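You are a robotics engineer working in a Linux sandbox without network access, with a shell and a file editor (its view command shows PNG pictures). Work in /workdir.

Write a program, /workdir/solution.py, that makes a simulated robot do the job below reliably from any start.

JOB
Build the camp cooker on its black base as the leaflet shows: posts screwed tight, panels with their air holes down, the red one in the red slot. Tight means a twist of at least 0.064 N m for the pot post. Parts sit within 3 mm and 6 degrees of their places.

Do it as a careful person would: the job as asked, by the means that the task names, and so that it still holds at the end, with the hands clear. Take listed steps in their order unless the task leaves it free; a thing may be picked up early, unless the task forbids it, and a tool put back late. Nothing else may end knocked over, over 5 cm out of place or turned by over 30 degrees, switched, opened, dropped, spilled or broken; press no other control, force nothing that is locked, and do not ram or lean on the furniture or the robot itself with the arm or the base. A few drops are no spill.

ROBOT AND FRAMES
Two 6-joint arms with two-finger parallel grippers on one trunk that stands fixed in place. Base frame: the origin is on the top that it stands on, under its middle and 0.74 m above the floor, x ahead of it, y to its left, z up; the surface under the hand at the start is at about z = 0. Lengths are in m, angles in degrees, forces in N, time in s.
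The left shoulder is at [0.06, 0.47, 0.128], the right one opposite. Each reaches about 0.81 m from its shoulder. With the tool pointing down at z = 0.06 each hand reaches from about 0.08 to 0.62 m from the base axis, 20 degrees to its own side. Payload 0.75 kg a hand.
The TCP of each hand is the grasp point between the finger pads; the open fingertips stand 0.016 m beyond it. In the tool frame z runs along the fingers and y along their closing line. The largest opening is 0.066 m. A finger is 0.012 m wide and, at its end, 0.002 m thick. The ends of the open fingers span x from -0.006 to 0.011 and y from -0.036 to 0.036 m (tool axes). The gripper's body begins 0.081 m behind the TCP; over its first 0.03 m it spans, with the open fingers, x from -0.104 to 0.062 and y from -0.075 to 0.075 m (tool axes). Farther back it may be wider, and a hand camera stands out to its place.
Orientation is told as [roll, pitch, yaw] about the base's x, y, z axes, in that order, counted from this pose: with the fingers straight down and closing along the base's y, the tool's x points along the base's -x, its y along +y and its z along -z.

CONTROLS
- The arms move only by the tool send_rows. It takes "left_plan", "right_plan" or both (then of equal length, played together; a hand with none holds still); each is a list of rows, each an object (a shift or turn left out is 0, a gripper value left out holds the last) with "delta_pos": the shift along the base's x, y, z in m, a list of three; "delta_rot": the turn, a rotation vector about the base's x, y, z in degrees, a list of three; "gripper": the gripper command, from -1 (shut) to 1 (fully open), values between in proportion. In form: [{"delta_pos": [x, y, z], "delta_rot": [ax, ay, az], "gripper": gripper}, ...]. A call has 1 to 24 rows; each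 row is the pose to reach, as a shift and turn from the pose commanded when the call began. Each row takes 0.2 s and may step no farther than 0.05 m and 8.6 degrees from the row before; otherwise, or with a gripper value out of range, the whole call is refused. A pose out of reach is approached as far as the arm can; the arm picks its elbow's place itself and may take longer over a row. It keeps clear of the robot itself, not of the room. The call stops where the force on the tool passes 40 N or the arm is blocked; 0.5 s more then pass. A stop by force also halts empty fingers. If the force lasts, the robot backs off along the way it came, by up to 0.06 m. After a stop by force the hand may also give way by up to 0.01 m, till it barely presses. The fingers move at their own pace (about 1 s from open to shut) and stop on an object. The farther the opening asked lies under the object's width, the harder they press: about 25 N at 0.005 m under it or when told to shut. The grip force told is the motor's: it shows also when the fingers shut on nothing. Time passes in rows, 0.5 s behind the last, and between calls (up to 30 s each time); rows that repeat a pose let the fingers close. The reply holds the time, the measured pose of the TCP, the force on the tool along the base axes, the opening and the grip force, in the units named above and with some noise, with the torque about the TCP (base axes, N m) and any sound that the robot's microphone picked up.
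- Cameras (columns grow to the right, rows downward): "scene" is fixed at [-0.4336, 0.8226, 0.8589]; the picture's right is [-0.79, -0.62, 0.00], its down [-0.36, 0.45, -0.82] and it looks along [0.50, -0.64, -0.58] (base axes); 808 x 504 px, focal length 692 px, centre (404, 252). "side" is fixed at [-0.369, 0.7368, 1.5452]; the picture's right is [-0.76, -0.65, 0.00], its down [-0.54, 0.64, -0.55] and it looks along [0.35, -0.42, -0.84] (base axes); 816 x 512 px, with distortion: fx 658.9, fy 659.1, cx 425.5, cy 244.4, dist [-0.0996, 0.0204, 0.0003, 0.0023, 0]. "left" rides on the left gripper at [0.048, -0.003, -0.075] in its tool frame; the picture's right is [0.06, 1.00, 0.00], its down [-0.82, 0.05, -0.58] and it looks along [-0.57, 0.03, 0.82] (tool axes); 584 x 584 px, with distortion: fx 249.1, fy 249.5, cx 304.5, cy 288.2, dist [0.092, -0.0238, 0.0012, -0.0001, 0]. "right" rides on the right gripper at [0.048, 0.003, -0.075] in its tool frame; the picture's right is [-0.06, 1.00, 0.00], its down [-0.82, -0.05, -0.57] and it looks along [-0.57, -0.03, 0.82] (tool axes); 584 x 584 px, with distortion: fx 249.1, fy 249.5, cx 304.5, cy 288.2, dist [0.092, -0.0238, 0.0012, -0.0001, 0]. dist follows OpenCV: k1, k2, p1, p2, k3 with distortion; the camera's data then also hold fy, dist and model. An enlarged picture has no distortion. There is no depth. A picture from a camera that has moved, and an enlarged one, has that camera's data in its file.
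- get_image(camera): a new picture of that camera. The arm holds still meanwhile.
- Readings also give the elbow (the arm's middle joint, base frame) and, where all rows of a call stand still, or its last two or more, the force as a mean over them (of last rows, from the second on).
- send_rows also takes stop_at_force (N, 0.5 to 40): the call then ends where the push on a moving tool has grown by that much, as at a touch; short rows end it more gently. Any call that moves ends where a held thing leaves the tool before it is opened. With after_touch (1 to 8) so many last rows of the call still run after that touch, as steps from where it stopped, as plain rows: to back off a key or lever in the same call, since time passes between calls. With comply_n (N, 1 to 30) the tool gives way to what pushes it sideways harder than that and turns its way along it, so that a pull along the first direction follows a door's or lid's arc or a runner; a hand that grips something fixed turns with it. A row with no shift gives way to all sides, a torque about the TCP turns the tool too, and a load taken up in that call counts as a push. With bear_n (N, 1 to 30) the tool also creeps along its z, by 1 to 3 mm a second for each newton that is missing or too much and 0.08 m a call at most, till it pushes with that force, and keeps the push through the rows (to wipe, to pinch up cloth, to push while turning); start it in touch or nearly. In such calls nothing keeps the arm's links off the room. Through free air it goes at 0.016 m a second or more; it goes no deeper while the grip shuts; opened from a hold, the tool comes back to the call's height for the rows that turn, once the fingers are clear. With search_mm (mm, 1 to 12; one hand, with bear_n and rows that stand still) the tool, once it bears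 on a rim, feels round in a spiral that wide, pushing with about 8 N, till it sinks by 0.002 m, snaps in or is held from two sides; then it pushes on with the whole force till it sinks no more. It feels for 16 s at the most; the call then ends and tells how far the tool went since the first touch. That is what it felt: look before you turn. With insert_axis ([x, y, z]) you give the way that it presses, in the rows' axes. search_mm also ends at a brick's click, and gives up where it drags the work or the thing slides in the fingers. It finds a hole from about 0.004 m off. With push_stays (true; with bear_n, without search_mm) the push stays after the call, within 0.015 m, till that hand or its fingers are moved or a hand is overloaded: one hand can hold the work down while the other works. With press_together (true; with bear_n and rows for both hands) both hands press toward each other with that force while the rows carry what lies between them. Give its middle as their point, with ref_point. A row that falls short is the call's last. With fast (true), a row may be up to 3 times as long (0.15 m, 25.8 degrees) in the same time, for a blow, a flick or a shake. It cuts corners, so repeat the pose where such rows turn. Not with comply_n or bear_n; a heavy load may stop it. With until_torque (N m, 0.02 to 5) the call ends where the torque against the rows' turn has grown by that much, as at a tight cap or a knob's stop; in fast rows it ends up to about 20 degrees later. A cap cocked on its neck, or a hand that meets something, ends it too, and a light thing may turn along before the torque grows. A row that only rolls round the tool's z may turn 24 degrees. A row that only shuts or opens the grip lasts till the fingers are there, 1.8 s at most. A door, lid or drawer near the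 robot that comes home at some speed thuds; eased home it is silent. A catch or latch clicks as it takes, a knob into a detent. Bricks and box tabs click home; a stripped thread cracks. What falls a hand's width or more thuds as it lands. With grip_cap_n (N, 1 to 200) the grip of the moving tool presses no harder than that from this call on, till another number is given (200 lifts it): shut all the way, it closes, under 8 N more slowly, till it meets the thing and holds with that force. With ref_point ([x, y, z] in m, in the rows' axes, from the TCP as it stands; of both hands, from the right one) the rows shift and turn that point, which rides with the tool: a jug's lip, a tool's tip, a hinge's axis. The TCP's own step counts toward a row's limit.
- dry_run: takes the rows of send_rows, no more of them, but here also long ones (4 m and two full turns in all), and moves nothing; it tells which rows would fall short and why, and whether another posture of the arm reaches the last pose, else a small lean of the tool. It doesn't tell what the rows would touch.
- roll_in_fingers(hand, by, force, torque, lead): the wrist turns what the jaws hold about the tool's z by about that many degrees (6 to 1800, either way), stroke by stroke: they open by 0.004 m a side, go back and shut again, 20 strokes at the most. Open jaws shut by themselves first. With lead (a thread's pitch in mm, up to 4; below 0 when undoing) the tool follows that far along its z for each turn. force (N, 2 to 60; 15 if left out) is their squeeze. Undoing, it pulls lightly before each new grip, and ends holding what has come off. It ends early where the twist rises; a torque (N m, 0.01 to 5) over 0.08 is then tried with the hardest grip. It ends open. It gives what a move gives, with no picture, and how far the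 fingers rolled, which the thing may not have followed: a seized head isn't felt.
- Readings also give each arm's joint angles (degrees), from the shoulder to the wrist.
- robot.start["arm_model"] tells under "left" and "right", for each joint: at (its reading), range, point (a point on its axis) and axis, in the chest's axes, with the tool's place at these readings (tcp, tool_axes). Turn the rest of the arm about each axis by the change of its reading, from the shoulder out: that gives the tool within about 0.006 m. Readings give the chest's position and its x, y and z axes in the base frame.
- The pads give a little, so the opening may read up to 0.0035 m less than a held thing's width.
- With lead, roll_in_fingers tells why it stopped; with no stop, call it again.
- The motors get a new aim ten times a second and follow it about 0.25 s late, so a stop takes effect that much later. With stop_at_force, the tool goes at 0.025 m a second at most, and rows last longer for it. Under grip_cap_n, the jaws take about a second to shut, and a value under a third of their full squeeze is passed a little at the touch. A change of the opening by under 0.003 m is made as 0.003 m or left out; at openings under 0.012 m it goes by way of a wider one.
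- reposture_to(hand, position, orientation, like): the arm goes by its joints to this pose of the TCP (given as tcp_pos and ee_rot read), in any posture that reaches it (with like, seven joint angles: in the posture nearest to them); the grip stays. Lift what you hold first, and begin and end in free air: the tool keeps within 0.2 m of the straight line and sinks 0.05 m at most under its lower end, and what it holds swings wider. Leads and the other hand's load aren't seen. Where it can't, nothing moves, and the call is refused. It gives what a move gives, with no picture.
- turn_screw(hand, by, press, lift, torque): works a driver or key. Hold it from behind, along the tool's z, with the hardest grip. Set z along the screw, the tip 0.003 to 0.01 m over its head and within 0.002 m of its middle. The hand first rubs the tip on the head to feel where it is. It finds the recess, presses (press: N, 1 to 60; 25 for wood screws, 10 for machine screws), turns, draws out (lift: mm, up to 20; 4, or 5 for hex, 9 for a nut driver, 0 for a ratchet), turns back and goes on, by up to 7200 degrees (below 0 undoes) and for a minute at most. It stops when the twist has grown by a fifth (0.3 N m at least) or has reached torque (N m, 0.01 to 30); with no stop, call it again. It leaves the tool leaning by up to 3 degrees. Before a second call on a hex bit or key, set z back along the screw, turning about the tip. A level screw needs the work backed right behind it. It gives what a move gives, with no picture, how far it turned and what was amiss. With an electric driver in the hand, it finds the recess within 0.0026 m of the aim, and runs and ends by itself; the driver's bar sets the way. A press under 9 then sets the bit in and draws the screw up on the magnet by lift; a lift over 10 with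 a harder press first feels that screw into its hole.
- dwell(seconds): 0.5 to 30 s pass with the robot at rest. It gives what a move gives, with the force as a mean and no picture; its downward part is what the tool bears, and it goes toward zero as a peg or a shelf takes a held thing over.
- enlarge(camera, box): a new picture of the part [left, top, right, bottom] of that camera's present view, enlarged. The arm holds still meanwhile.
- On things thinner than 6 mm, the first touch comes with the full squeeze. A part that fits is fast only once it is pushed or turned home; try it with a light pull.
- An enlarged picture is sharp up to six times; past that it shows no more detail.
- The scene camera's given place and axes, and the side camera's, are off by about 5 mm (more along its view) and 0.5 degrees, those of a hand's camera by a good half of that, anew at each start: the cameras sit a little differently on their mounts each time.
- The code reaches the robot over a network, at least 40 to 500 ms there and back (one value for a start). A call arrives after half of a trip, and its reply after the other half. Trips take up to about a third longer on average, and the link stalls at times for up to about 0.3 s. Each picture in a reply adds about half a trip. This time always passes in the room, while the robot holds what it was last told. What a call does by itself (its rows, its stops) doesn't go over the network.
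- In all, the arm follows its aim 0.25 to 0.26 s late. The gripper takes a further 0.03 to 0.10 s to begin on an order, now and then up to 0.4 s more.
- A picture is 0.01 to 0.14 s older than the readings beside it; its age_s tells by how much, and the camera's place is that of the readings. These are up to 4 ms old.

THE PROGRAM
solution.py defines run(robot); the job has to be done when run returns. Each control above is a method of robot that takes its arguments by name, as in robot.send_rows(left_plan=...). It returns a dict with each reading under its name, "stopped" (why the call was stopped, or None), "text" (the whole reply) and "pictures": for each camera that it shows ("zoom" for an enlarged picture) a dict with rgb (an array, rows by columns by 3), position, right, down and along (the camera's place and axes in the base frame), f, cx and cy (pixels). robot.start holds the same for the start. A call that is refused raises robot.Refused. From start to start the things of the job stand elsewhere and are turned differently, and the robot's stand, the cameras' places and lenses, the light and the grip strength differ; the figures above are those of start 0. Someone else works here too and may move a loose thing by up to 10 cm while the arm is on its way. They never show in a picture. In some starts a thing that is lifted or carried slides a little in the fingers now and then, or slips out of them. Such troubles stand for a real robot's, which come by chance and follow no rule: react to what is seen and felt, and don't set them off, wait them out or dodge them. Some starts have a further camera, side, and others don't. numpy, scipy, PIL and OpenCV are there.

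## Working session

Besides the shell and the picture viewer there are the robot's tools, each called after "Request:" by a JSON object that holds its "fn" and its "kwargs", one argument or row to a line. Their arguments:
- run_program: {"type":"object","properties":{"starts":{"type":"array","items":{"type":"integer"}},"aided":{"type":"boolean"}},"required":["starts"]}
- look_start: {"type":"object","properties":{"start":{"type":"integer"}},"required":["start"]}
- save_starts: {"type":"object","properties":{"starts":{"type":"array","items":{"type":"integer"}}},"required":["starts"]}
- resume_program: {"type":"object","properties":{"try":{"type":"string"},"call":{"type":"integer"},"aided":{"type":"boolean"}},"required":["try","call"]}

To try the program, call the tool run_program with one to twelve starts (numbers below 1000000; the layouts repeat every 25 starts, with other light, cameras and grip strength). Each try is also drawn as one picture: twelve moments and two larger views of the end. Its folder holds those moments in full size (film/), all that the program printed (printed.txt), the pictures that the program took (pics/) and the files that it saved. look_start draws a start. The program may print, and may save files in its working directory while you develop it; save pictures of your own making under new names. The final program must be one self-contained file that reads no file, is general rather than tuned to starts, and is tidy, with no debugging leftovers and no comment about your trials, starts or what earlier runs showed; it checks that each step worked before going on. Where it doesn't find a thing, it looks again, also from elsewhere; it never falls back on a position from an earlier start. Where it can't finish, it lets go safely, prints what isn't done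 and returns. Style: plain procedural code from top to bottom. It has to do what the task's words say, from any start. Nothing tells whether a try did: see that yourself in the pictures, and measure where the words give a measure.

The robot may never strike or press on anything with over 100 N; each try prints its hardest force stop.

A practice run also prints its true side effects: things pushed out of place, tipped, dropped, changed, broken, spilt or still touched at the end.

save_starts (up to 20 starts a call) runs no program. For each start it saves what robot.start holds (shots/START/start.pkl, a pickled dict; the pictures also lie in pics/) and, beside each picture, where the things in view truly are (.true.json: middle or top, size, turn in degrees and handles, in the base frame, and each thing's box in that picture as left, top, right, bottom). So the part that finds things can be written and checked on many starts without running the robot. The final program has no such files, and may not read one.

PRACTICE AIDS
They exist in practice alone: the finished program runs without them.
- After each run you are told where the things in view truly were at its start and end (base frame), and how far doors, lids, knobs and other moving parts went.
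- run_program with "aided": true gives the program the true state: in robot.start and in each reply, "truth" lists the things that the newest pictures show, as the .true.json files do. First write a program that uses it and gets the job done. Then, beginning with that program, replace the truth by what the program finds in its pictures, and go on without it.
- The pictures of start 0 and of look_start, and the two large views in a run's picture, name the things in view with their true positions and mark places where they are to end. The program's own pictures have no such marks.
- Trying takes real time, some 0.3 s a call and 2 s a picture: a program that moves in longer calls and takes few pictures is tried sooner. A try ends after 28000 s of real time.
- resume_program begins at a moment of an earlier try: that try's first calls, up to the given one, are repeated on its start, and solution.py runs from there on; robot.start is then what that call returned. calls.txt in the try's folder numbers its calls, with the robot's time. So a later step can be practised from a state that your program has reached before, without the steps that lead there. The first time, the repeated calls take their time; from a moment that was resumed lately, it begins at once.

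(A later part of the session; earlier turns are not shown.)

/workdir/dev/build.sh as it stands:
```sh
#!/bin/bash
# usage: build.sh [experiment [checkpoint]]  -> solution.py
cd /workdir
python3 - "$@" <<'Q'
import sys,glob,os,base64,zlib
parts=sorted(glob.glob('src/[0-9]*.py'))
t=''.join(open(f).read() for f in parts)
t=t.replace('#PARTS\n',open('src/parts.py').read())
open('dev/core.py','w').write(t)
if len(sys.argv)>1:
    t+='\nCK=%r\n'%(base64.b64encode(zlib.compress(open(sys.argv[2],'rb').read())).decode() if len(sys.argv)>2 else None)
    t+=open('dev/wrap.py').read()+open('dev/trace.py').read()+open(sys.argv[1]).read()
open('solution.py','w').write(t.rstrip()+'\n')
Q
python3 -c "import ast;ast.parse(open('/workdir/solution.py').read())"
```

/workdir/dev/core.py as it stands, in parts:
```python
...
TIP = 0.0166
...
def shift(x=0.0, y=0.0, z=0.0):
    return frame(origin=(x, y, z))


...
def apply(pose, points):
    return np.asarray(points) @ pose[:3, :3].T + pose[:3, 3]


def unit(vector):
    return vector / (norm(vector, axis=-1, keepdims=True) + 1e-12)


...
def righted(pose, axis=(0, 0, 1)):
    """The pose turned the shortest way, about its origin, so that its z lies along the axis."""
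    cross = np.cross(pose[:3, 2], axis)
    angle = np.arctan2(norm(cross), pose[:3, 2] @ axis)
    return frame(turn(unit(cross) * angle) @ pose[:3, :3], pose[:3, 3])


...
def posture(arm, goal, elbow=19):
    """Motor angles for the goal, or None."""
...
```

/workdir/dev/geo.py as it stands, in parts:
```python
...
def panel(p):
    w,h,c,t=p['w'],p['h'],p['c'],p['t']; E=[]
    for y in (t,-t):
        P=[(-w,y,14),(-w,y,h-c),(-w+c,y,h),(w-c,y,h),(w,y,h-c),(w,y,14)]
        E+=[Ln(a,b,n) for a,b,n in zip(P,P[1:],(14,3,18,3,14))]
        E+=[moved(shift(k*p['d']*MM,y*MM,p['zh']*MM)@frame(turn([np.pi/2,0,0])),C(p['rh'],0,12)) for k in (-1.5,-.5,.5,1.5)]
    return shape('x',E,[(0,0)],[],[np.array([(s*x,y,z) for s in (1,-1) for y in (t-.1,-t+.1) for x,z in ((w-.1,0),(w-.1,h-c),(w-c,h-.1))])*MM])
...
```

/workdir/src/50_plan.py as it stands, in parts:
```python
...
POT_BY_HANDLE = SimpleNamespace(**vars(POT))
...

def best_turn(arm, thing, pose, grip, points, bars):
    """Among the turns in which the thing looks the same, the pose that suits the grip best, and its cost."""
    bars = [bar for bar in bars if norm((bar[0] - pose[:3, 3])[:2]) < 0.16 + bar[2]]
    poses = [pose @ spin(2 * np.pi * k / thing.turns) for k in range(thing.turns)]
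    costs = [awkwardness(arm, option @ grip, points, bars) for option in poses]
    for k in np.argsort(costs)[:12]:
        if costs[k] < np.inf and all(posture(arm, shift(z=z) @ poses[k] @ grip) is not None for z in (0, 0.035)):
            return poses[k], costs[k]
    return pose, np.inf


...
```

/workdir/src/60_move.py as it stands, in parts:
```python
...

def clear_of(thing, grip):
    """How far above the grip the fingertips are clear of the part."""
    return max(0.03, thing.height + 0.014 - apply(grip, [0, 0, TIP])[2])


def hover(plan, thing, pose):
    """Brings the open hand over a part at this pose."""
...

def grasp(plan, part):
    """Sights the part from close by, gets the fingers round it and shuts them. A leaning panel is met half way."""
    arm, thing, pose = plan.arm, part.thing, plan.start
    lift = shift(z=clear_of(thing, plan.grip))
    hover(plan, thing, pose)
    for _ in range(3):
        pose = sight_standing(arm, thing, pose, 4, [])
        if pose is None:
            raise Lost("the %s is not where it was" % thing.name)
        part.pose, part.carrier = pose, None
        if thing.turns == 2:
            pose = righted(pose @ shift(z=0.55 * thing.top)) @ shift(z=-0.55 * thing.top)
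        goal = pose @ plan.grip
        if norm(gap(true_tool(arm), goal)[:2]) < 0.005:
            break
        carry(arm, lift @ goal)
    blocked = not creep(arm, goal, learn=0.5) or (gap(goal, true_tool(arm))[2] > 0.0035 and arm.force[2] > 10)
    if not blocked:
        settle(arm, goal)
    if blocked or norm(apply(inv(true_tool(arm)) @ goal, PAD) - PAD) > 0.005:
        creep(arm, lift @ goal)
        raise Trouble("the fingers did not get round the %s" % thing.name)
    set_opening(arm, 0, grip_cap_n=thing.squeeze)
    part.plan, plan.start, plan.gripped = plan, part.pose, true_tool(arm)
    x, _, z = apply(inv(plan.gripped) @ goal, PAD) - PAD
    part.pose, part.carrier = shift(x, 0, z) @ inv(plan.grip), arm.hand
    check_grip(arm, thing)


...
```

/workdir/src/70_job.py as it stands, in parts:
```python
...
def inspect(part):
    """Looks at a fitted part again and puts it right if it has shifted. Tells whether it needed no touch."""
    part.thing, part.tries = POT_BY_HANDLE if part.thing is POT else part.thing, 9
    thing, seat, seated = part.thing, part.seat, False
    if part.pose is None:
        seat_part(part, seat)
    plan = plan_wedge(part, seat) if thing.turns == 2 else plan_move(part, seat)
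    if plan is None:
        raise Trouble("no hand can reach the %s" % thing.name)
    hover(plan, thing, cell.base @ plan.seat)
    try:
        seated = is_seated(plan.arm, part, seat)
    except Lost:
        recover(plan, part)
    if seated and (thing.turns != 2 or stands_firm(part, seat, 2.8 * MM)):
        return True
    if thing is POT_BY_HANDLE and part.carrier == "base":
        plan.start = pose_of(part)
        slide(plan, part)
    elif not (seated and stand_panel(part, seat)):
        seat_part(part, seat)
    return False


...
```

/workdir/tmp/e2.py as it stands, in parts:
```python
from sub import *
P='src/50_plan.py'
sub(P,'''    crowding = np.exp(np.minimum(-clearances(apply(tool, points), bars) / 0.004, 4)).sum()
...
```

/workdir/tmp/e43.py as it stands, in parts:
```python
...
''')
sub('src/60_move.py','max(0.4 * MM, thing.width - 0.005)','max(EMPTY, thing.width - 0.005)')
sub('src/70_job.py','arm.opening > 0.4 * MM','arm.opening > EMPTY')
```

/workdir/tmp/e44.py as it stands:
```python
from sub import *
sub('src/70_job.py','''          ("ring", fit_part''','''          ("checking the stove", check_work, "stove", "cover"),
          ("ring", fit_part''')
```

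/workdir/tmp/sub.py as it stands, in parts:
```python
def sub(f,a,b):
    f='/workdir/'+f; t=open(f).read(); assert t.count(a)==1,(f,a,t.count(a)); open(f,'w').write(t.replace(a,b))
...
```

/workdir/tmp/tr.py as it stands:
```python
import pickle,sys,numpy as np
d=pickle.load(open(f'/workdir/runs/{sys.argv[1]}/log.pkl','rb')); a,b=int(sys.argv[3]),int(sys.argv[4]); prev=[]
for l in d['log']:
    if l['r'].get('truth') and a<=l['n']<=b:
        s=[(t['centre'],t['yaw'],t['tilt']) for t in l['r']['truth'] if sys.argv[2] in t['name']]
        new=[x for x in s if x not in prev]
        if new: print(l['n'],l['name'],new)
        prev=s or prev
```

```bash
cd /workdir && cat src/30_see.py src/parts.py
```

```text
# ---------------------------------------------------------------- shapes
# An edge sample is a row: point (3), direction (3), and which side is brighter (+1, -1, or 0 for either).


def line(start, end, count, bright=0):
    start, end = np.array(start, float), np.array(end, float)
    points = start + (end - start) * ((np.arange(count) + 0.5) / count)[:, None]
    return np.c_[points, np.tile(unit(end - start), (count, 1)), np.full(count, bright)]


def circle(radius, z, count, centre=(0, 0), bright=0):
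    a = 2 * np.pi * (np.arange(count) + 0.5) / count
    return np.c_[centre[0] + radius * np.cos(a), centre[1] + radius * np.sin(a), np.full(count, z),
                 -np.sin(a), np.cos(a), np.zeros(count), np.full(count, bright)]


def moved(pose, edges):
    return np.c_[apply(pose, edges[:, :3]), edges[:, 3:6] @ pose[:3, :3].T, edges[:, 6]]


def flanks(low, high, eye, count):
    """The two outline lines of a cone, given by (radius, z) at its ends, as seen from the eye."""
    radius_at_eye = low[0] + (high[0] - low[0]) * (eye[2] - low[1]) / (high[1] - low[1])
    cosine = radius_at_eye / (np.hypot(eye[0], eye[1]) + 1e-9)
    if abs(cosine) >= 0.97:
        return np.zeros((0, 7))
    angles = bearing(eye) + np.array([1, -1]) * np.arccos(cosine)
    return np.concatenate([line(*[(r * np.cos(a), r * np.sin(a), z) for r, z in (low, high)], count) for a in angles])


def behind_hull(planes, points, eye):
    """Which points a convex solid hides from the eye."""
    height, rate = points @ planes[:, :3].T + planes[:, 3], (eye - points) @ planes[:, :3].T
    crossing = -height / np.where(np.abs(rate) < 1e-12, 1e-12, rate)
    enters = np.where(rate < 0, crossing, 0).max(1)
    leaves = np.where(rate >= 0, crossing, 1).min(1)
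    return np.maximum(enters, 0.004) < leaves


def behind_lathe(profile, points, eye):
    """Which points a surface of revolution, given as (radius, z) corners, hides from the eye."""
    ray = eye - points
    hidden = np.zeros(len(points), bool)
    for (r0, z0), (r1, z1) in zip(profile[:-1], profile[1:]):
        if abs(z1 - z0) < 1e-9:
            t = (z0 - points[:, 2]) / (ray[:, 2] + 1e-12)
            radius = norm(points[:, :2] + t[:, None] * ray[:, :2], axis=1)
            hidden |= (t > 0.004) & (t < 1) & (radius > min(r0, r1)) & (radius < max(r0, r1))
            continue
        slope = (r1 - r0) / (z1 - z0)
        radius, growth = r0 + slope * (points[:, 2] - z0), slope * ray[:, 2]
        a = (ray[:, :2] ** 2).sum(1) - growth ** 2 + 1e-15
        b = (points[:, :2] * ray[:, :2]).sum(1) - radius * growth
        square = b * b - a * ((points[:, :2] ** 2).sum(1) - radius ** 2)
        for side in (1, -1):
            t = (-b + side * np.sqrt(np.abs(square))) / a
            z = points[:, 2] + t * ray[:, 2]
            hidden |= (square > 1e-13) & (t > 0.004) & (t < 1) & (z > min(z0, z1)) & (z < max(z0, z1))
    return hidden


def shape(name, edges, profile=(), cones=(), hulls=(), handle=()):
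    """A thing's marked edges, the cones and the round handle whose outlines show, and the solids that hide what lies behind."""
    edges, handle = np.concatenate(edges), np.reshape(handle, (-1, 3)) * MM
    return SimpleNamespace(name=name, edges=edges, handle=handle, points=np.r_[edges[:, :3], handle],
                           profile=np.array(profile) * MM, cones=np.array(cones) * MM,
                           hulls=[np.unique(ConvexHull(hull).equations.round(7), axis=0) for hull in hulls])


def hidden_by(thing, pose, points, eye):
    points, eye = apply(inv(pose), points), apply(inv(pose), eye)
    hidden = behind_lathe(thing.profile, points, eye)
    for planes in thing.hulls:
        hidden |= behind_hull(planes, points, eye)
    return hidden


def own_edges(thing, eye):
    """The edge samples of a thing that show from an eye given in the thing's frame."""
    outline = [flanks(low, high, eye, max(3, int((high[1] - low[1]) / 0.003))) for low, high in thing.cones]
    for a, b in zip(thing.handle, thing.handle[1:]):
        aside = HANDLE_RADIUS * unit(np.cross(b - a, eye - a))
        outline += [line(a + aside, b + aside, 4), line(a - aside, b - aside, 4)]
    edges = np.concatenate([thing.edges] + outline)
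    return edges[~hidden_by(thing, np.eye(4), edges[:, :3], eye)]


def finger_shape(side):
    """One finger, its pad at y = 0."""
    def at(*corners):
        return np.array(corners) * [MM, side * MM, MM]
    edges = [line(*at((7.5, 0.22, 16.63), (-1.0, 0.18, 16.59)), 10, -side),
             line(*at((8.29, 3.12, 16), (17.0, 21.3, -26.7)), 15, side),
             line(*at((-1.54, 0.18, 16.59), (-25.16, 6.82, -47.8)), 18, -side)]
    wedge = at((10.5, 0.6, 17.2), (-2.2, 0.6, 17.2), (10.5, 4, 17.2), (-2.2, 4, 17.2),
               (26, 5.5, -45), (-29, 6, -55), (22, 30, -42), (-29, 30, -55))
    root = at((29, 5.5, -45), (29, 38, -45), (36, 6, -56), (36, 38, -56), (-29, 6, -50), (-29, 38, -50),
              (25, 6, -80), (25, 60, -80), (-29, 6, -80), (-29, 60, -80))
    return shape("finger", edges, hulls=[wedge, root])


def base_shape():
    """The base, its red slot toward -x: the bright tops of the slots, the pan's seat and the studs."""
    edges = [circle(0.03400, 0.0149, 48, bright=-1), circle(0.03685, 0.0149, 48, bright=1)]
    for k in range(6):
        slot = [line((x, -0.037, 0.022), (x, 0.037, 0.022), 14, bright)
                for x, bright in ((0.07234, -1), (0.07463, 1), (0.08139, -1), (0.08362, 1))]
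        if k != 3:
            slot += [line((0.074, side * y, 0.022), (0.083, side * y, 0.022), 3, side * bright)
                     for y, bright in ((0.04057, 1), (0.04186, -1)) for side in (1, -1)]
        edges.append(moved(spin(k * 60 * DEG), np.concatenate(slot)))
    edges += [circle(0.002, 0.019, 8, spin(k * 120 * DEG)[:2, 0] * STUD_RADIUS, 1) for k in range(3)]
    return shape("base", edges)


HANDLE_RADIUS = 0.0028
STUD_RADIUS = 0.047
SLOT_RADIUS = 0.078
PLATE = 0.010
FINGERS = {side: finger_shape(side) for side in (1, -1)}
BASE = base_shape()

#PARTS

# ---------------------------------------------------------------- seeing


def pixels(view, points):
    """Picture coordinates of points given in the camera's frame."""
    depth = np.maximum(points[..., 2], 1e-3)
    x, y = points[..., 0] / depth, points[..., 1] / depth
    if view.dist is not None:
        k1, k2, p1, p2, k3 = view.dist
        r = np.minimum(x * x + y * y, 3.0)
        grow = 1 + r * (k1 + r * (k2 + r * k3))
        x, y = x * grow + 2 * p1 * x * y + p2 * (r + 2 * x * x), y * grow + p1 * (r + 2 * y * y) + 2 * p2 * x * y
    return np.stack([view.fx * x + view.cx, view.fy * y + view.cy], -1)


def in_picture(view, spots, margin=4):
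    return np.all((spots > margin) & (spots < np.array(view.image.shape[1::-1]) - 1 - margin), axis=-1)


def sample(image, spots, border=cv2.BORDER_CONSTANT):
    spots = np.clip(spots, -9999, 9999).astype(np.float32)
    return cv2.remap(image, spots[..., 0], spots[..., 1], cv2.INTER_LINEAR, borderMode=border)


def redness(view, points):
    colour = np.median(sample(view.image, pixels(view, apply(inv(view.camera), points))[None])[0], 0)
    return (colour[0] - colour[1]) / (colour[0] + 20)


def tool_in_picture(arm, picture):
    """The tool's reading at the time of a picture. The camera's place has offsets of its own, which are learnt on the way."""
    tool = reported_camera(picture) @ inv(arm.mount)
    slopes = np.c_[np.eye(3), tool[:3, :3]]
    arm.squares += slopes.T @ slopes
    arm.products += slopes.T @ gap(tool, reported_tool(cell.reading, arm.hand)).reshape(2, 3).T
    move, swing = (slopes @ np.linalg.solve(arm.squares, arm.products)).T
    return frame(turn(swing) @ tool[:3, :3], tool[:3, 3] + move)


def make_view(arm, picture):
    exact = solve_joints(arm, tool_in_picture(arm, picture), arm.joints, nominal=True)
    arm.joints = arm.joints if exact is None else exact
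    view = SimpleNamespace(
        arm=arm, joints=arm.joints.copy(), opening=arm.opening, slopes={},
        image=cv2.GaussianBlur(picture["rgb"].astype(np.float32), (0, 0), 0.7), dist=picture.get("dist"),
        fx=picture["f"], fy=picture.get("fy", picture["f"]), cx=picture["cx"] - 0.5, cy=picture["cy"] - 0.5)
    place_view(view)
    return view


def place_view(view):
    view.tool = true_tool(view.arm, view.joints)
    view.camera = view.tool @ true_mount(view.arm)


def look(arm, points=None, margin=12):
    """A picture from the hand's camera, enlarged round the points if they are given."""
    if points is not None:
        points = apply(inv(true_tool(arm) @ true_mount(arm)), points)
        spots = pixels(arm.lens, points)
        size = arm.lens.image.shape[0]
        low, high = np.clip(spots.min(0) - margin, 0, size), np.clip(spots.max(0) + margin, 0, size)
        half = max((high - low).max() / 2, size / 11, arm.lens.fx * 0.048 / norm(points.mean(0)))
        if half < 0.45 * size:
            centre = np.clip((low + high) / 2, half, size - half)
            box = np.r_[centre - half, centre + half].tolist()
            return make_view(arm, cell.robot.enlarge(camera=arm.hand, box=box)["pictures"]["zoom"])
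    return make_view(arm, cell.robot.get_image(camera=arm.hand)["pictures"][arm.hand])


def in_the_way(view, points, thing, pose):
    """Which world points on a thing at this pose are hidden by the fingers or by the other parts."""
    others = [(FINGERS[side], view.tool @ shift(y=side * view.opening / 2)) for side in (1, -1)]
    for part in cell.parts:
        place = pose_of(part)
        if place is not None and (part.thing is not thing or norm(place[:3, 3] - pose[:3, 3]) > 0.025):
            others.append((part.thing, place))
    hidden = np.zeros(len(points), bool)
    for other, place in others:
        hidden |= hidden_by(other, place, points, view.camera[:3, 3])
    return hidden


def pose_of(part):
    """A part's pose in the world, whether it lies loose, is held or sits on the base; None if it is not known."""
    if part.pose is None or part.carrier is None:
        return part.pose
    return (cell.base if part.carrier == "base" else true_tool(getattr(cell, part.carrier))) @ part.pose


def floor_under(point):
    return MAT + PLATE * (norm((point - cell.base[:3, 3])[:2]) < 0.095)


def showing(view, thing, pose):
    """The edge samples of a thing at this pose that the view should show."""
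    edges = own_edges(thing, apply(inv(pose), view.camera[:3, 3]))
    points = apply(pose, edges[:, :3])
    seen = in_picture(view, pixels(view, apply(inv(view.camera), points)))
    if thing.name != "finger":
        seen &= ~in_the_way(view, points, thing, pose)
    if thing.name.endswith("panel") and tilt_of(pose) < 30 * DEG:
        seen &= points[:, 2] > floor_under(pose[:3, 3]) + 0.013
    return edges[seen]


def handle_blues(views, pose):
    """How blue the views are where the handle of the pot at this pose should show clear of the pot."""
    loop, blues = POT.handle[1:-1], []
    points = apply(pose, np.linspace(loop[:-1], loop[1:], 4).reshape(-1, 3))
    for view in views:
        eye, spots = view.camera[:3, 3], pixels(view, apply(inv(view.camera), points))
        covered = in_the_way(view, points, POT, pose) | hidden_by(POT, pose, 3 * points - 2 * eye, eye)
        red, _, blue = sample(view.image, spots[None])[0].T
        blues.append(((blue - red) / (blue + red + 20))[in_picture(view, spots) & ~covered])
    return np.concatenate(blues)


def edge_spots(view, poses, edges):
    """Places and normals in the picture of edge samples, for one pose or a stack of poses."""
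    to_camera = inv(view.camera) @ poses
    axes = np.swapaxes(to_camera[..., :3, :3], -1, -2)
    points = edges[:, :3] @ axes + to_camera[..., None, :3, 3]
    spots = pixels(view, points)
    along = unit(pixels(view, points + 1e-4 * edges[:, 3:6] @ axes) - spots)
    return spots, np.stack([along[..., 1], -along[..., 0]], -1)


def nearest_edges(view, spots, normals, bright, reach):
    """How far along each normal the picture has an edge; NaN where it has none."""
    steps = np.arange(-reach - 1, reach + 1.01, 0.5)
    across = spots[:, None] + steps[:, None] * normals[:, None]
    along = (normals[:, ::-1] * [-1.5, 1.5])[:, None]
    profile = sum(sample(view.image, across + k * along, cv2.BORDER_REPLICATE) for k in (-1, 0, 1)) / 3
    change, steps = profile[:, 2:] - profile[:, :-2], steps[1:-1]
    strength = np.sqrt((change ** 2).mean(2)) * (bright[:, None] * change.mean(2) >= 0)
    before, here, after = strength[:, :-2], strength[:, 1:-1], strength[:, 2:]
    merit = ((here >= after) & (here > before) & (here > 2.5)) * np.sqrt(here) * np.exp(-1.4 * (steps[1:-1] / reach) ** 2)
    best = np.arange(len(spots)), merit.argmax(1)
    refined = 0.25 * (before[best] - after[best]) / np.minimum(before[best] - 2 * here[best] + after[best], -1e-6)
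    return np.where(merit[best] > 0, steps[1:-1][best[1]] + refined, np.nan)


def fit_pose(views, thing, pose, doubt, reaches=(8, 5, 3, 2), prior=None, pivot=np.eye(4)):
    """Draws a thing's edges onto those in the views. doubt is the spread round the prior, in the pivot's axes."""
    anchor, back = (pose if prior is None else prior) @ pivot, inv(pivot)
    x, information = untwist(inv(anchor) @ pose @ pivot), np.diag(doubt ** -2.0)
    misses, expected = np.zeros(0), 0
    for reach in reaches:
        pose, matches, expected = anchor @ twist(x) @ back, [], 0
        for view in views:
            edges = showing(view, thing, pose)
            expected += len(edges)
            if len(edges):
                spots, normals = edge_spots(view, pose, edges)
                offsets = nearest_edges(view, spots, normals, edges[:, 6], reach)
                found = np.isfinite(offsets)
                matches.append((view, edges[found, :3], (spots + offsets[:, None] * normals)[found], normals[found]))
        if sum(len(match[1]) for match in matches) < 6:
            return SimpleNamespace(pose=pose, share=0.0, count=0, covariance=np.diag(doubt ** 2))

        def errors(y):
            trial = anchor @ twist(y) @ back
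            return np.concatenate([((pixels(view, apply(inv(view.camera) @ trial, points)) - goals) * normals).sum(1)
                                   for view, points, goals, normals in matches])
        misses, slopes = jacobian(errors, x)
        step = np.zeros(6)
        for scale in np.geomspace(reach, max(0.5, reach / 6), 6):
            weights = 1 / (1 + ((misses + slopes @ step) / scale) ** 2) ** 2
            information = slopes.T @ (slopes * weights[:, None]) + np.diag(doubt ** -2.0)
            step = -np.linalg.solve(information, slopes.T @ (weights * misses) + x / doubt ** 2)
        x, misses = x + step, misses + slopes @ step
    count = int((np.abs(misses) < 0.6 * reaches[-1]).sum())
    return SimpleNamespace(pose=anchor @ twist(x) @ back, share=count / expected, count=count, covariance=inv(information))


def slope_map(view, blur):
    """Per pixel, the colour slope of the channel that changes most, levelled off toward length one."""
    if blur not in view.slopes:
        image = cv2.GaussianBlur(view.image, (0, 0), blur)
        dx, dy = cv2.Sobel(image, cv2.CV_32F, 1, 0) * blur / 8, cv2.Sobel(image, cv2.CV_32F, 0, 1) * blur / 8
        channel = (dx * dx + dy * dy).argmax(2)[..., None]
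        slope = np.dstack([np.take_along_axis(d, channel, 2) for d in (dx, dy)])
        view.slopes[blur] = slope / (norm(slope, axis=2, keepdims=True) + 5)
    return view.slopes[blur]


def agreement(view, poses, edges, blur):
    """For each of a stack of poses, how well the picture's slopes cross the edges (0 to 1)."""
    spots, normals = edge_spots(view, poses, edges)
    slopes = sample(slope_map(view, blur), spots)
    crossing = (slopes * normals).sum(-1)
    either = np.abs(crossing) - np.abs((slopes * normals[..., ::-1] * [1, -1]).sum(-1))
    return np.where(edges[:, 6] == 0, either, crossing * edges[:, 6]).mean(-1)


def search_pose(views, thing, pose, span, blur=1.5, tries=2000, pivot=np.eye(4)):
    """The pose within the span, in the pivot's axes, whose edges agree best with the views."""
    shown = [(view, showing(view, thing, pose)) for view in views]
    shown = [(view, moved(inv(pivot), edges[::len(edges) // 130 + 1])) for view, edges in shown if len(edges)]
    trials = np.r_[np.zeros((1, 6)), dice.uniform(-1, 1, (tries, 6)) * span]
    for scatter in (0.2, 0.12, 0.07, 0.04, 0.02, 0.0):
        poses = np.tile(np.eye(4), (len(trials), 1, 1))
        poses[:, :3, :3], poses[:, :3, 3] = Rotation.from_rotvec(trials[:, 3:]).as_matrix(), trials[:, :3]
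        merit = sum((len(edges) * agreement(view, pose @ pivot @ poses, edges, blur) for view, edges in shown),
                    np.zeros(len(trials)))
        best = trials[np.argsort(-merit, kind="stable")[:15]]
        trials = np.r_[best, np.repeat(best, 30, 0) + dice.normal(size=(450, 6)) * span * scatter]
    return pose @ pivot @ twist(best[0]) @ inv(pivot)



def lathe(name, circles, profile, cones, handle=()):
    """A round part from its marked circles (radius, z, samples), its cross-section and the cones that show an outline, in mm."""
    edges = [circle(r * MM, z * MM, count) for r, z, count in circles]
    return shape(name, edges, profile, cones, handle=handle)


def ring_shape():
    edges, tabs = [circle(0.056, 0.0038, 60), circle(0.028, 0.0038, 40)], []
    for k in range(3):
        edges.append(circle(0.0037, 0.0038, 14, spin(k * 120 * DEG)[:2, 0] * STUD_RADIUS))
        tab = [line((x, -0.01, 0.022), (x, 0.01, 0.022), 6) for x in (0.0505, 0.0531)]
        tab += [line((x, y, 0.005), (x, y, 0.021), 4) for x in (0.0505, 0.0531) for y in (-0.01, 0.01)]
        place = spin((60 + k * 120) * DEG)
        edges.append(moved(place, np.concatenate(tab)))
        tabs.append(apply(place, [(x, y, z) for x in (0.0506, 0.053) for y in (-0.0099, 0.0099) for z in (0, 0.0219)]))
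    return shape("ring", edges, [(28.1, 3.7), (55.9, 3.7)], hulls=tabs)


def panel_shape(name, height):
    """A panel in its xz plane. Seen edge-on it is placed by the short edges across its corners, so these weigh much."""
    outline = np.array([(-38, 0, 0), (-38, 0, height - 5), (-33, 0, height), (33, 0, height), (38, 0, height - 5), (38, 0, 0)]) * MM
    half = np.array([0, MM, 0])
    edges = [line(a + side * half, b + side * half, count)
             for a, b, count in zip(outline, outline[1:], (8, 2, 14, 2, 8)) for side in (1, -1)]
    edges += [line(corner - 0.6 * half, corner + 0.6 * half, 8) for corner in outline]
    core = (outline - [0, 0, height * MM / 2]) * 0.997 + [0, 0, height * MM / 2]
    return shape(name, edges, hulls=[np.r_[core - 0.9 * half, core + 0.9 * half]])


POST = lathe("post", [(7.45, 0, 19), (7.45, 11, 19), (7.27, 70, 19), (1.8, 83, 13)],
             [(0, 0), (7.35, 0), (7.35, 69.5), (7.17, 69.9), (2.9, 69.9), (2.9, 80), (1.7, 82.9), (0, 82.9)],
             [((7.45, 0), (7.45, 69.5)), ((3, 70), (3, 80))])
PAN = lathe("pan", [(33.6, 2.4, 45), (33.6, 16, 45), (32.3, 16, 44), (32.3, 2.4, 44)],
            [(0, 2.3), (33.5, 2.3), (33.5, 15.9), (32.4, 15.9), (32.4, 2.3)], [((33.6, 2.4), (33.6, 16))])
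STOVE = lathe("stove", [(29.2, 5.5, 41), (29.2, 25.3, 41), (23.5, 43.8, 35), (19.1, 39, 31)],
              [(0, 0), (25, 0), (29.1, 5.5), (29.1, 25.3), (28, 31), (22, 41), (22.5, 43.5), (21.9, 43.5), (19.4, 38.9), (0, 38.9)],
              [((29.2, 5.5), (29.2, 25.3))])
COVER = lathe("cover", [(18.5, 1.9, 30), (6, 1.9, 18), (5.35, 17, 17)],
              [(0, 0), (18.4, 0), (18.4, 1.8), (5.9, 1.8), (5.9, 16), (0, 16)], [((6, 1.9), (6, 16))])
RING = ring_shape()
TALL_PANEL = panel_shape("tall panel", 85)
RED_PANEL = panel_shape("red panel", 45)
POT = lathe("pot", [(40.9, 2, 52), (41, 70, 53), (39.74, 70, 51)],
            [(0, 1.9), (40.8, 1.9), (40.9, 69.9), (39.84, 69.9), (39.84, 1.9)], [((40.9, 2), (41, 70))],
            [(-43, 0, 59), (-55.5, 0, 59), (-62.7, 0, 56.8), (-65.8, 0, 51.5), (-65.8, 0, 28.5), (-62.7, 0, 23.2),
             (-55.5, 0, 21), (-43, 0, 21)])
LID = lathe("lid", [(42.9, 10, 100), (7.6, 13.5, 18), (8.75, 29.8, 20)],
            [(0, 0), (38, 0), (38, 8), (42.8, 8), (42.8, 9.9), (7.5, 13.4), (8.65, 29.7), (0, 29.7)], [((7.6, 13.5), (8.75, 29.8))])
```

```bash
cd /workdir && cat tmp/slipouts.py; for r in 030 031 032 033 034 035 036 037 038 039 041; do python3 tmp/slipouts.py $r 2>/dev/null | cut -c1-200; done; ls runs | cut -c1-3 | uniq -c | tail -22
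```

```text
import pickle,glob,sys,numpy as np
tot=0
for f in sorted(sum([glob.glob(f'/workdir/runs/{r}_start*/log.pkl') for r in sys.argv[1:]],[])):
    d=pickle.load(open(f,'rb')); L=d['log']; tot+=1
    for i,e in enumerate(L):
        r=e['r']
        if r.get('stopped') and 'left the tool' in r['stopped']:
            h='left' if 'left_plan' in e['args'] else 'right'; p=np.array(r[h+'_tcp_pos'])
            near=lambda T: sorted(T or [],key=lambda t:np.linalg.norm(np.array(t['centre'])-p))[:1]
            j=i-1
            while j>0 and not L[j]['args'].get('grip_cap_n'): j-=1
            b=[t for t in L[i-1]['r'].get('truth') or [] if t['name']!='cooker base']; q=np.array([x['r'][h+'_tcp_pos'] for x in L[:i] if h+'_tcp_pos' in x['r']][-1])
            b=sorted(b,key=lambda t:np.linalg.norm((np.array(t['centre'])-q)[:2]))[:1]
            after=[t for t in L[min(i+2,len(L)-1)]['r'].get('truth') or [] if b and t['name']==b[0]['name']]
            print(f.split('/')[-2],e['n'],'calls since grip',i-j,r['stopped'][:30],'tcp',q.round(3),'->',p.round(3),[(t['name'],t['centre'],t['tilt']) for t in b],'=>',[(t['centre'],t['yaw'],t['tilt']) for t in near(after)])
print(tot)
3
031_start101 174 calls since grip 6 stopped in row 3 (left hand):  tcp [0.373 0.009 0.105] -> [0.372 0.009 0.106] [('tall windscreen panel', [0.372, 0.009, 0.061], 6)] => [([0.376, 0.016, 0.061], -30.
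031_start101 335 calls since grip 10 stopped in row 3 (left hand):  tcp [0.292 0.007 0.106] -> [0.292 0.007 0.107] [('tall windscreen panel', [0.293, 0.016, 0.061], 6)] => [([0.296, 0.012, 0.062], -14
031_start102 174 calls since grip 7 stopped in row 3 (left hand):  tcp [0.377 0.014 0.106] -> [0.376 0.014 0.106] [('tall windscreen panel', [0.371, 0.009, 0.061], 6)] => [([0.373, 0.013, 0.062], -29.
031_start102 264 calls since grip 7 stopped in row 2 (left hand):  tcp [0.377 0.014 0.106] -> [0.378 0.012 0.107] [('tall windscreen panel', [0.375, 0.017, 0.061], 6)] => [([0.375, 0.017, 0.061], -30.
031_start104 500 calls since grip 10 stopped in row 3 (left hand):  tcp [ 0.412 -0.006  0.104] -> [ 0.411 -0.006  0.104] [('tall windscreen panel', [0.409, -0.005, 0.061], 6)] => [([0.417, -0.005, 0.0
3
8
8
034_start141 532 calls since grip 1 stopped in row 7 (left hand):  tcp [0.396 0.234 0.099] -> [0.397 0.239 0.129] [('tall windscreen panel', [0.399, 0.237, 0.052], 3)] => [([0.407, 0.264, 0.046], 0.0,
12
1
1
037_start203 463 calls since grip 1 stopped in row 8 (left hand):  tcp [0.396 0.234 0.097] -> [0.394 0.234 0.127] [('tall windscreen panel', [0.4, 0.236, 0.052], 1)] => [([0.4, 0.235, 0.052], 0.0, 0)]
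037_start205 416 calls since grip 1 stopped in row 7 (right hand): tcp [ 0.296 -0.071  0.107] -> [ 0.297 -0.072  0.136] [('tall windscreen panel', [0.297, -0.072, 0.062], 2)] => [([0.297, -0.069, 0.06
12
1
039_start210 95 calls since grip 1 stopped in row 7 (left hand):  tcp [0.264 0.148 0.076] -> [0.264 0.15  0.105] [('pot post', [0.265, 0.15, 0.051], 0)] => [([0.267, 0.144, 0.051], -94.0, 10)]
12
041_start302 409 calls since grip 1 stopped in row 7 (right hand): tcp [ 0.287 -0.356  0.033] -> [ 0.286 -0.356  0.063] [('pot ring', [0.241, -0.333, 0.02], 0)] => [([0.241, -0.334, 0.02], -179.0, 0)]
041_start319 557 calls since grip 3 stopped in row 5 (left hand):  tcp [0.399 0.245 0.122] -> [0.398 0.245 0.21 ] [('tall windscreen panel', [0.399, 0.236, 0.082], 1)] => [([0.399, 0.24, 0.057], -1.0,
12
      1 020
      1 021
      1 022
      1 023
      1 024
      6 025
      4 026
      4 027
      4 028
      3 029
      3 030
      3 031
      8 032
      8 033
     12 034
      1 035
      1 036
     12 037
      1 038
     12 039
      3 040
     12 041
```

```bash
cd /workdir/tmp && cat > e1.py <<'Q'
from sub import *
sub('50_plan.py', '''def best_turn(arm, thing, pose, grip, points, bars):''', '''def clear_of(thing, grip):
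    """How far above the grip the fingertips are clear of the part."""
    return max(0.03, thing.height + 0.014 - apply(grip, [0, 0, TIP])[2])


def best_turn(arm, thing, pose, grip, points, bars):''')
sub('50_plan.py', '''    for k in np.argsort(costs)[:12]:
        if costs[k] < np.inf and all(posture(arm, shift(z=z) @ poses[k] @ grip) is not None for z in (0, 0.035)):
''', '''    lifts = np.eye(4), shift(z=clear_of(thing, grip) + 0.005)
    for k in np.argsort(costs)[:12]:
        if costs[k] < np.inf and all(posture(arm, lift @ poses[k] @ grip) is not None for lift in lifts):
''')
sub('60_move.py', '''def clear_of(thing, grip):
    """How far above the grip the fingertips are clear of the part."""
    return max(0.03, thing.height + 0.014 - apply(grip, [0, 0, TIP])[2])


''', '')
sub('60_move.py', '''        part.pose, part.carrier = pose, None
        if thing.turns == 2:
            pose = righted(pose @ shift(z=0.55 * thing.top)) @ shift(z=-0.55 * thing.top)
        goal = pose @ plan.grip
''', '''        part.pose, part.carrier = pose, None
        goal = (half_way(pose, thing) if thing.turns == 2 else pose) @ plan.grip
''')
sub('60_move.py', '''def grasp(plan, part):
    """Sights the part from close by, gets the fingers round it and shuts them. A leaning panel is met half way."""''', '''def half_way(pose, panel):
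    """Where the fingers meet a leaning panel: stood up about its middle, but left as it is within its own plane."""
    middle = shift(z=0.55 * panel.top)
    return righted(pose @ middle, unit([0, 0, 1] - pose[2, 0] * pose[:3, 0])) @ inv(middle)


def grasp(plan, part):
    """Sights the part from close by, gets the fingers round it and shuts them."""''')
sub('70_job.py', '''    if thing is POT_BY_HANDLE and part.carrier == "base":''', '''    if thing.name in ("stove", "pot") and part.carrier == "base":''')
Q
cat sub.py; python3 e1.py && cd .. && dev/build.sh && cat dev/planchk.py | head -60
```

```text
def sub(f,a,b):
    f='/workdir/'+f; t=open(f).read(); assert t.count(a)==1,(f,a,t.count(a)); open(f,'w').write(t.replace(a,b))
def between(f,a,b,new):
    f='/workdir/'+f; t=open(f).read(); i=t.index(a); j=t.index(b,i) if b else len(t); open(f,'w').write(t[:i]+new+t[j:])Traceback (most recent call last):
  File "/workdir/tmp/e1.py", line 2, in <module>
    sub('50_plan.py', '''def best_turn(arm, thing, pose, grip, points, bars):''', '''def clear_of(thing, grip):
    ~~~^^^^^^^^^^^^^^^^^^^^^^^^^^^^^^^^^^^^^^^^^^^^^^^^^^^^^^^^^^^^^^^^^^^^^^^^^^^^^^^^^^^^^^^^^^^^^^^^^^^^^^^^
        """How far above the grip the fingertips are clear of the part."""
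        ^^^^^^^^^^^^^^^^^^^^^^^^^^^^^^^^^^^^^^^^^^^^^^^^^^^^^^^^^^^^^^^^^^
    ...<2 lines>...
    
    
    def best_turn(arm, thing, pose, grip, points, bars):''')
    ^^^^^^^^^^^^^^^^^^^^^^^^^^^^^^^^^^^^^^^^^^^^^^^^^^^^^^^^
  File "/workdir/tmp/sub.py", line 2, in sub
    f='/workdir/'+f; t=open(f).read(); assert t.count(a)==1,(f,a,t.count(a)); open(f,'w').write(t.replace(a,b))
                       ~~~~^^^
FileNotFoundError: [Errno 2] No such file or directory: '/workdir/50_plan.py'
```

```bash
cd /workdir && python3 tmp/tr.py 039_start210 "pot post" 93 130 | cut -c1-220 | head -30; ls runs/039_start210 runs/039_start210/film; cat dev/x3.py; cat dev/wrap.py
```

```text
93 send_rows [([0.312, -0.096, 0.065], -111.0, 0), ([0.265, 0.15, 0.051], -90.0, 0), ([0.265, 0.205, 0.051], -90.0, 0)]
95 send_rows [([0.265, 0.15, 0.054], -91.0, 1)]
96 send_rows [([0.265, 0.149, 0.054], -91.0, 1)]
97 send_rows [([0.267, 0.144, 0.051], -94.0, 10)]
98 send_rows [([0.264, 0.144, 0.051], -93.0, 10)]
99 send_rows [([0.264, 0.149, 0.051], -92.0, 2)]
100 send_rows [([0.265, 0.151, 0.051], -92.0, 0)]
110 send_rows [([0.265, 0.15, 0.051], -92.0, 0)]
111 send_rows [([0.264, 0.152, 0.078], -92.0, 0)]
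112 enlarge [([0.265, 0.152, 0.078], -92.0, 0)]
113 send_rows [([0.359, -0.018, 0.168], -179.0, 5)]
114 send_rows [([0.381, -0.052, 0.08], 163.0, 0)]
115 enlarge [([0.381, -0.052, 0.079], 163.0, 0)]
117 send_rows [([0.382, -0.055, 0.085], 163.0, 1)]
118 send_rows [([0.384, -0.056, 0.082], 163.0, 1)]
119 send_rows [([0.381, -0.054, 0.075], 163.0, 0)]
120 send_rows [([0.382, -0.056, 0.07], 164.0, 3)]
122 send_rows [([0.38, -0.053, 0.072], 164.0, 1)]
124 enlarge [([0.38, -0.053, 0.073], 164.0, 1)]
125 send_rows [([0.382, -0.054, 0.073], 164.0, 0)]
126 send_rows [([0.381, -0.053, 0.073], 164.0, 0)]
127 send_rows [([0.381, -0.055, 0.074], 164.0, 0)]
128 send_rows [([0.383, -0.055, 0.068], 164.0, 1)]
129 enlarge [([0.382, -0.055, 0.067], 164.0, 1)]
130 send_rows [([0.383, -0.056, 0.067], 164.0, 1)]
runs/039_start210:
calls.txt
ck_03.pkl
ck_04.pkl
ck_05.pkl
ck_06.pkl
ck_07.pkl
ck_08.pkl
ck_09.pkl
ck_10.pkl
ck_11.pkl
ck_12.pkl
ck_13.pkl
ck_14.pkl
ck_15.pkl
ck_16.pkl
ck_17.pkl
ck_18.pkl
ck_19.pkl
ck_20.pkl
ck_21.pkl
ck_22.pkl
ck_23.pkl
film
film.png
log.pkl
pics
printed.txt
solution.py
trace.txt
v001.png
v002.png
v003.png
v004.png
v005.png
v006.png
v007.png
v008.png
v009.png
v010.png
v011.png
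v012.png
v013.png
v014.png
v015.png
v016.png
v017.png
v018.png
v019.png
v020.png
v021.png
v022.png
v023.png
v024.png
v025.png
v026.png
v027.png
v028.png
v029.png
v030.png
v031.png
v032.png
v033.png
v034.png
v035.png
v036.png
v037.png
v038.png
v039.png
v040.png
v041.png
v042.png
v043.png
v044.png
v045.png
v046.png
v047.png
v048.png
v049.png
v050.png
v051.png
v052.png
v053.png
v054.png
v055.png
v056.png
v057.png
v058.png
v059.png
v060.png
v061.png
v062.png
v063.png
v064.png
v065.png
v066.png
v067.png
v068.png
v069.png
v070.png
v071.png
v072.png
v073.png
v074.png
v075.png
v076.png
v077.png
v078.png
v079.png
v080.png
v081.png
v082.png
v083.png
v084.png
v085.png
v086.png
v087.png
v088.png
v089.png
v090.png
v091.png
v092.png
v093.png
v094.png
v095.png
v096.png
v097.png
v098.png
v099.png
v100.png
v101.png
v102.png
v103.png
v104.png
v105.png
v106.png
v107.png
v108.png
v109.png
v110.png
v111.png
v112.png
v113.png
v114.png
v115.png
v116.png
v117.png
v118.png
v119.png
v120.png
v121.png
v122.png
v123.png
v124.png
v125.png
v126.png
v127.png
v128.png
v129.png
v130.png
v131.png
v132.png
v133.png
v134.png
v135.png
v136.png
v137.png
v138.png
v139.png
v140.png
v141.png
v142.png
v143.png
v144.png
v145.png
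v146.png
v147.png
v148.png
v149.png
v150.png
v151.png
v152.png
v153.png
v154.png
v155.png
v156.png
v157.png
v158.png
v159.png
v160.png
v161.png
v162.png
v163.png
v164.png
v165.png
v166.png
v167.png
v168.png
v169.png
v170.png
v171.png
v172.png
v173.png
v174.png
v175.png
v176.png
v177.png
v178.png
v179.png
v180.png
v181.png
v182.png
v183.png
v184.png
v185.png
v186.png
v187.png
v188.png
v189.png
v190.png
v191.png
v192.png
v193.png
v194.png
v195.png
v196.png
v197.png
v198.png
v199.png
v200.png
v201.png
v202.png
v203.png
v204.png
v205.png
v206.png
v207.png
v208.png
v209.png
v210.png
v211.png
v212.png
v213.png
v214.png
v215.png
v216.png
v217.png
v218.png
v219.png
v220.png
v221.png
v222.png
v223.png
v224.png
v225.png
v226.png
v227.png
v228.png
v229.png
v230.png
v231.png
v232.png
v233.png
v234.png
v235.png
v236.png
v237.png
v238.png
v239.png
v240.png
v241.png
v242.png
v243.png
v244.png
v245.png
v246.png
v247.png
v248.png
v249.png
v250.png
v251.png
v252.png
v253.png
v254.png
v255.png
v256.png
v257.png

runs/039_start210/film:
00_0s.png
01_47s.png
02_99s.png
03_176s.png
04_252s.png
05_355s.png
06_551s.png
07_758s.png
08_934s.png
09_1091s.png
10_1345s.png
11_1500s.png
ALL=list(STEPS); _attempt=attempt; _run=run
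def attempt(name,action,*a):
    print('==',name,now())
    def act(*a):
        try: action(*a)
        except Exception as e: say('FAILED',name,now(),repr(e)); traceback.print_exc(file=TR); raise
    ok=_attempt(name,act,*a); k=[s[0] for s in ALL].index(name)+1 if name in [s[0] for s in ALL] else 0
    if ok and k==3 and any(p.pose is None for p in cell.parts): say('missing',[p.thing.name for p in cell.parts if p.pose is None])
    if ok and k>=3: checkpoint('%02d'%k,step=k)
    if ok and k==len(ALL): say('finished',now())
    return ok
def body(robot):
    if CK:
        m=restore(robot); k=m['step'] if 'step' in m else min(m['k']+3,len(ALL)-1); STEPS[:]=ALL[k:]; globals()['start_up']=lambda robot: None
    _run(robot)
def run(robot): dev_run(robot,body)
# ======== development wrapper
import pickle, time, os, traceback
np.set_printoptions(precision=2,suppress=True,linewidth=220)
S6=np.array([1e3,1e3,1e3,57.296,57.296,57.296])
LOG=[]; TRUTH={}; NFIT=[0]; DEV=SimpleNamespace(draw=True,save=True,nview=0)
class Proxy:
    def __init__(s,r): s._r=r; s.start=r.start; s.Refused=r.Refused; s.n=0; s.truth=r.start.get('truth')
    def __getattr__(s,name):
        def f(**k):
            r=getattr(s._r,name)(**k); s.n+=1
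            if r.get('truth') is not None: s.truth=r['truth']
            LOG.append(dict(n=s.n,name=name,args=k,r={a:b for a,b in r.items() if a!='pictures'}))
            ex=[t for t in r['text'].split('\n') if t.split(':')[0] not in r and 'times;' not in t and t!='taken']
            if ex or r['stopped']: print(f'   [{s.n} {name}]',r['stopped'],ex)
            return r
        return f
def truth(name,near=None):
    T=[t for t in cell.robot.truth or [] if name in t['name']]
    if near is not None: T=sorted(T,key=lambda t:norm(np.array(t['centre'])-near))[:1]
    return [(t['centre'],t['yaw'],t['tilt']) for t in T]
T0={}
def to_world(p):
    b=T0['cooker base'][0]; return apply(cell.base@inv(shift(b['centre'][0],b['centre'][1],MAT)@spin((b['yaw']+90)*DEG)),p)
def calib_report(arm):
    u=arm.unknowns; print(arm.hand,'base',untwist(cell.base)*S6,'stand',u[:6]*S6,'zero',u[6:12]/DEG,'sag',u[12:18]/DEG,'mount',u[18:]*S6)
    R=np.array([untwist(inv(s.base)@inv(true_tool(arm,s.joints)@true_mount(arm))@cell.base)*S6 for s in arm.sightings])
    print('   n',len(R),'res rms',np.sqrt((R**2).mean(0)),'max',abs(R).max(0))
def packview(v): return dict(hand=v.arm.hand,joints=v.joints,opening=v.opening,dist=v.dist,fx=v.fx,fy=v.fy,cx=v.cx,cy=v.cy,tool=v.tool,camera=v.camera,id=v.id,parts=[(p.thing.name,pose_of(p)) for p in cell.parts])
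VIEWS={}; FITS=[]
_mv=make_view
def make_view(arm,picture):
    v=_mv(arm,picture); DEV.nview+=1; v.id=DEV.nview; v.rgb=picture['rgb']; v.call=cell.robot.n; VIEWS[v.id]=dict(packview(v),call=v.call,truth=cell.robot.truth,base=cell.base)
    if DEV.save: cv2.imwrite(f'v{v.id:03d}.png',picture['rgb'][:,:,::-1])
    return v
def overlay(v,thing,pose,img=None,col=(0,255,0)):
    img=v.rgb[:,:,::-1].copy() if img is None else img; E=showing(v,thing,pose)
    if len(E):
        for u in edge_spots(v,pose,E)[0]: cv2.circle(img,(int(u[0]*16),int(u[1]*16)),18,col,-1,cv2.LINE_AA,4)
    return img
_fp=fit_pose
def fit_pose(views,thing,pose,doubt,reaches=(8,5,3,2),prior=None,pivot=np.eye(4)):
    f=_fp(views,thing,pose,doubt,reaches,prior,pivot); NFIT[0]+=1
    FITS.append(dict(n=NFIT[0],views=[packview(v) for v in views],pivot=pivot,thing=thing.name,pose0=pose,prior=prior,doubt=doubt,pose=f.pose,share=f.share,count=f.count))
    if DEV.draw: print(f'      fit{NFIT[0]} c{cell.robot.n} v{[v.id for v in views]} {thing.name} share {f.share:.2f} n {f.count} at',f.pose[:3,3]*1e3,f'tilt {tilt_of(f.pose)/DEG:.1f} d',gap(pose if prior is None else prior,f.pose)*S6)
    return f
def dev_run(robot,body):
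    t0=time.time(); c0=time.process_time()
    for t in robot.start.get('truth') or []: T0.setdefault(t['name'],[]).append(t)
    try: body(Proxy(robot))
    except Exception: traceback.print_exc(file=__import__('sys').stdout)
    print('real',round(time.time()-t0),'cpu',round(time.process_time()-c0))
    pickle.dump(dict(log=LOG,views=VIEWS,fits=FITS,extra=getattr(DEV,'extra',None),start={a:b for a,b in robot.start.items() if a!='pictures'}),open('log.pkl','wb'))
def checkpoint(name,**more):
    keep={k:v for k,v in vars(cell).items() if k not in('robot','reading','views')}
    for a in cell.arms: a.lens.rgb=None; a.lens.slopes={}; a.lens.image=np.zeros(a.lens.image.shape[:2]+(0,),np.float32)
    class P(pickle.Pickler):
        def persistent_id(s,o):
            if isinstance(o,SimpleNamespace) and hasattr(o,'edges') and hasattr(o,'hulls'): return o.name
    with open(f'ck_{name}.pkl','wb') as f: P(f).dump(dict(cell=keep,n=cell.robot.n,T0=T0,more=more,nview=DEV.nview))
    print(f'## checkpoint {name} at call {cell.robot.n} clock {cell.reading["clock"]}')
def restore(robot):
    import base64,io,zlib
    class U(pickle.Unpickler):
        def persistent_load(s,n): return [t for t in globals().values() if isinstance(t,SimpleNamespace) and hasattr(t,'hulls') and t.name==n][0]
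    d=U(io.BytesIO(zlib.decompress(base64.b64decode(CK)))).load()
    vars(cell).update(d['cell']); cell.robot=robot; robot.n=d['n']; T0.clear(); T0.update(d['T0']); DEV.nview=d['nview']; cell.snags=[]; old=[a.joints.copy() for a in cell.arms]; take_reading(robot.start)
    for a,q in zip(cell.arms,old):
        if abs(a.joints-q).max()>0.5*DEG: a.lead=a.lead*0; a.bias=a.bias*0; a.aim=aim_for(a,a.joints)
    return d['more']
def state(arm,tag=''):
    T=true_tool(arm); print(f'  {tag} c{cell.robot.n} t{cell.reading["clock"]} {arm.hand} at',T[:3,3]*1e3,'open',round(arm.opening*1e3,1),'grip',cell.reading[arm.hand+'_finger_force'],'F',arm.force,'M',cell.reading[arm.hand+'_moment'])
```

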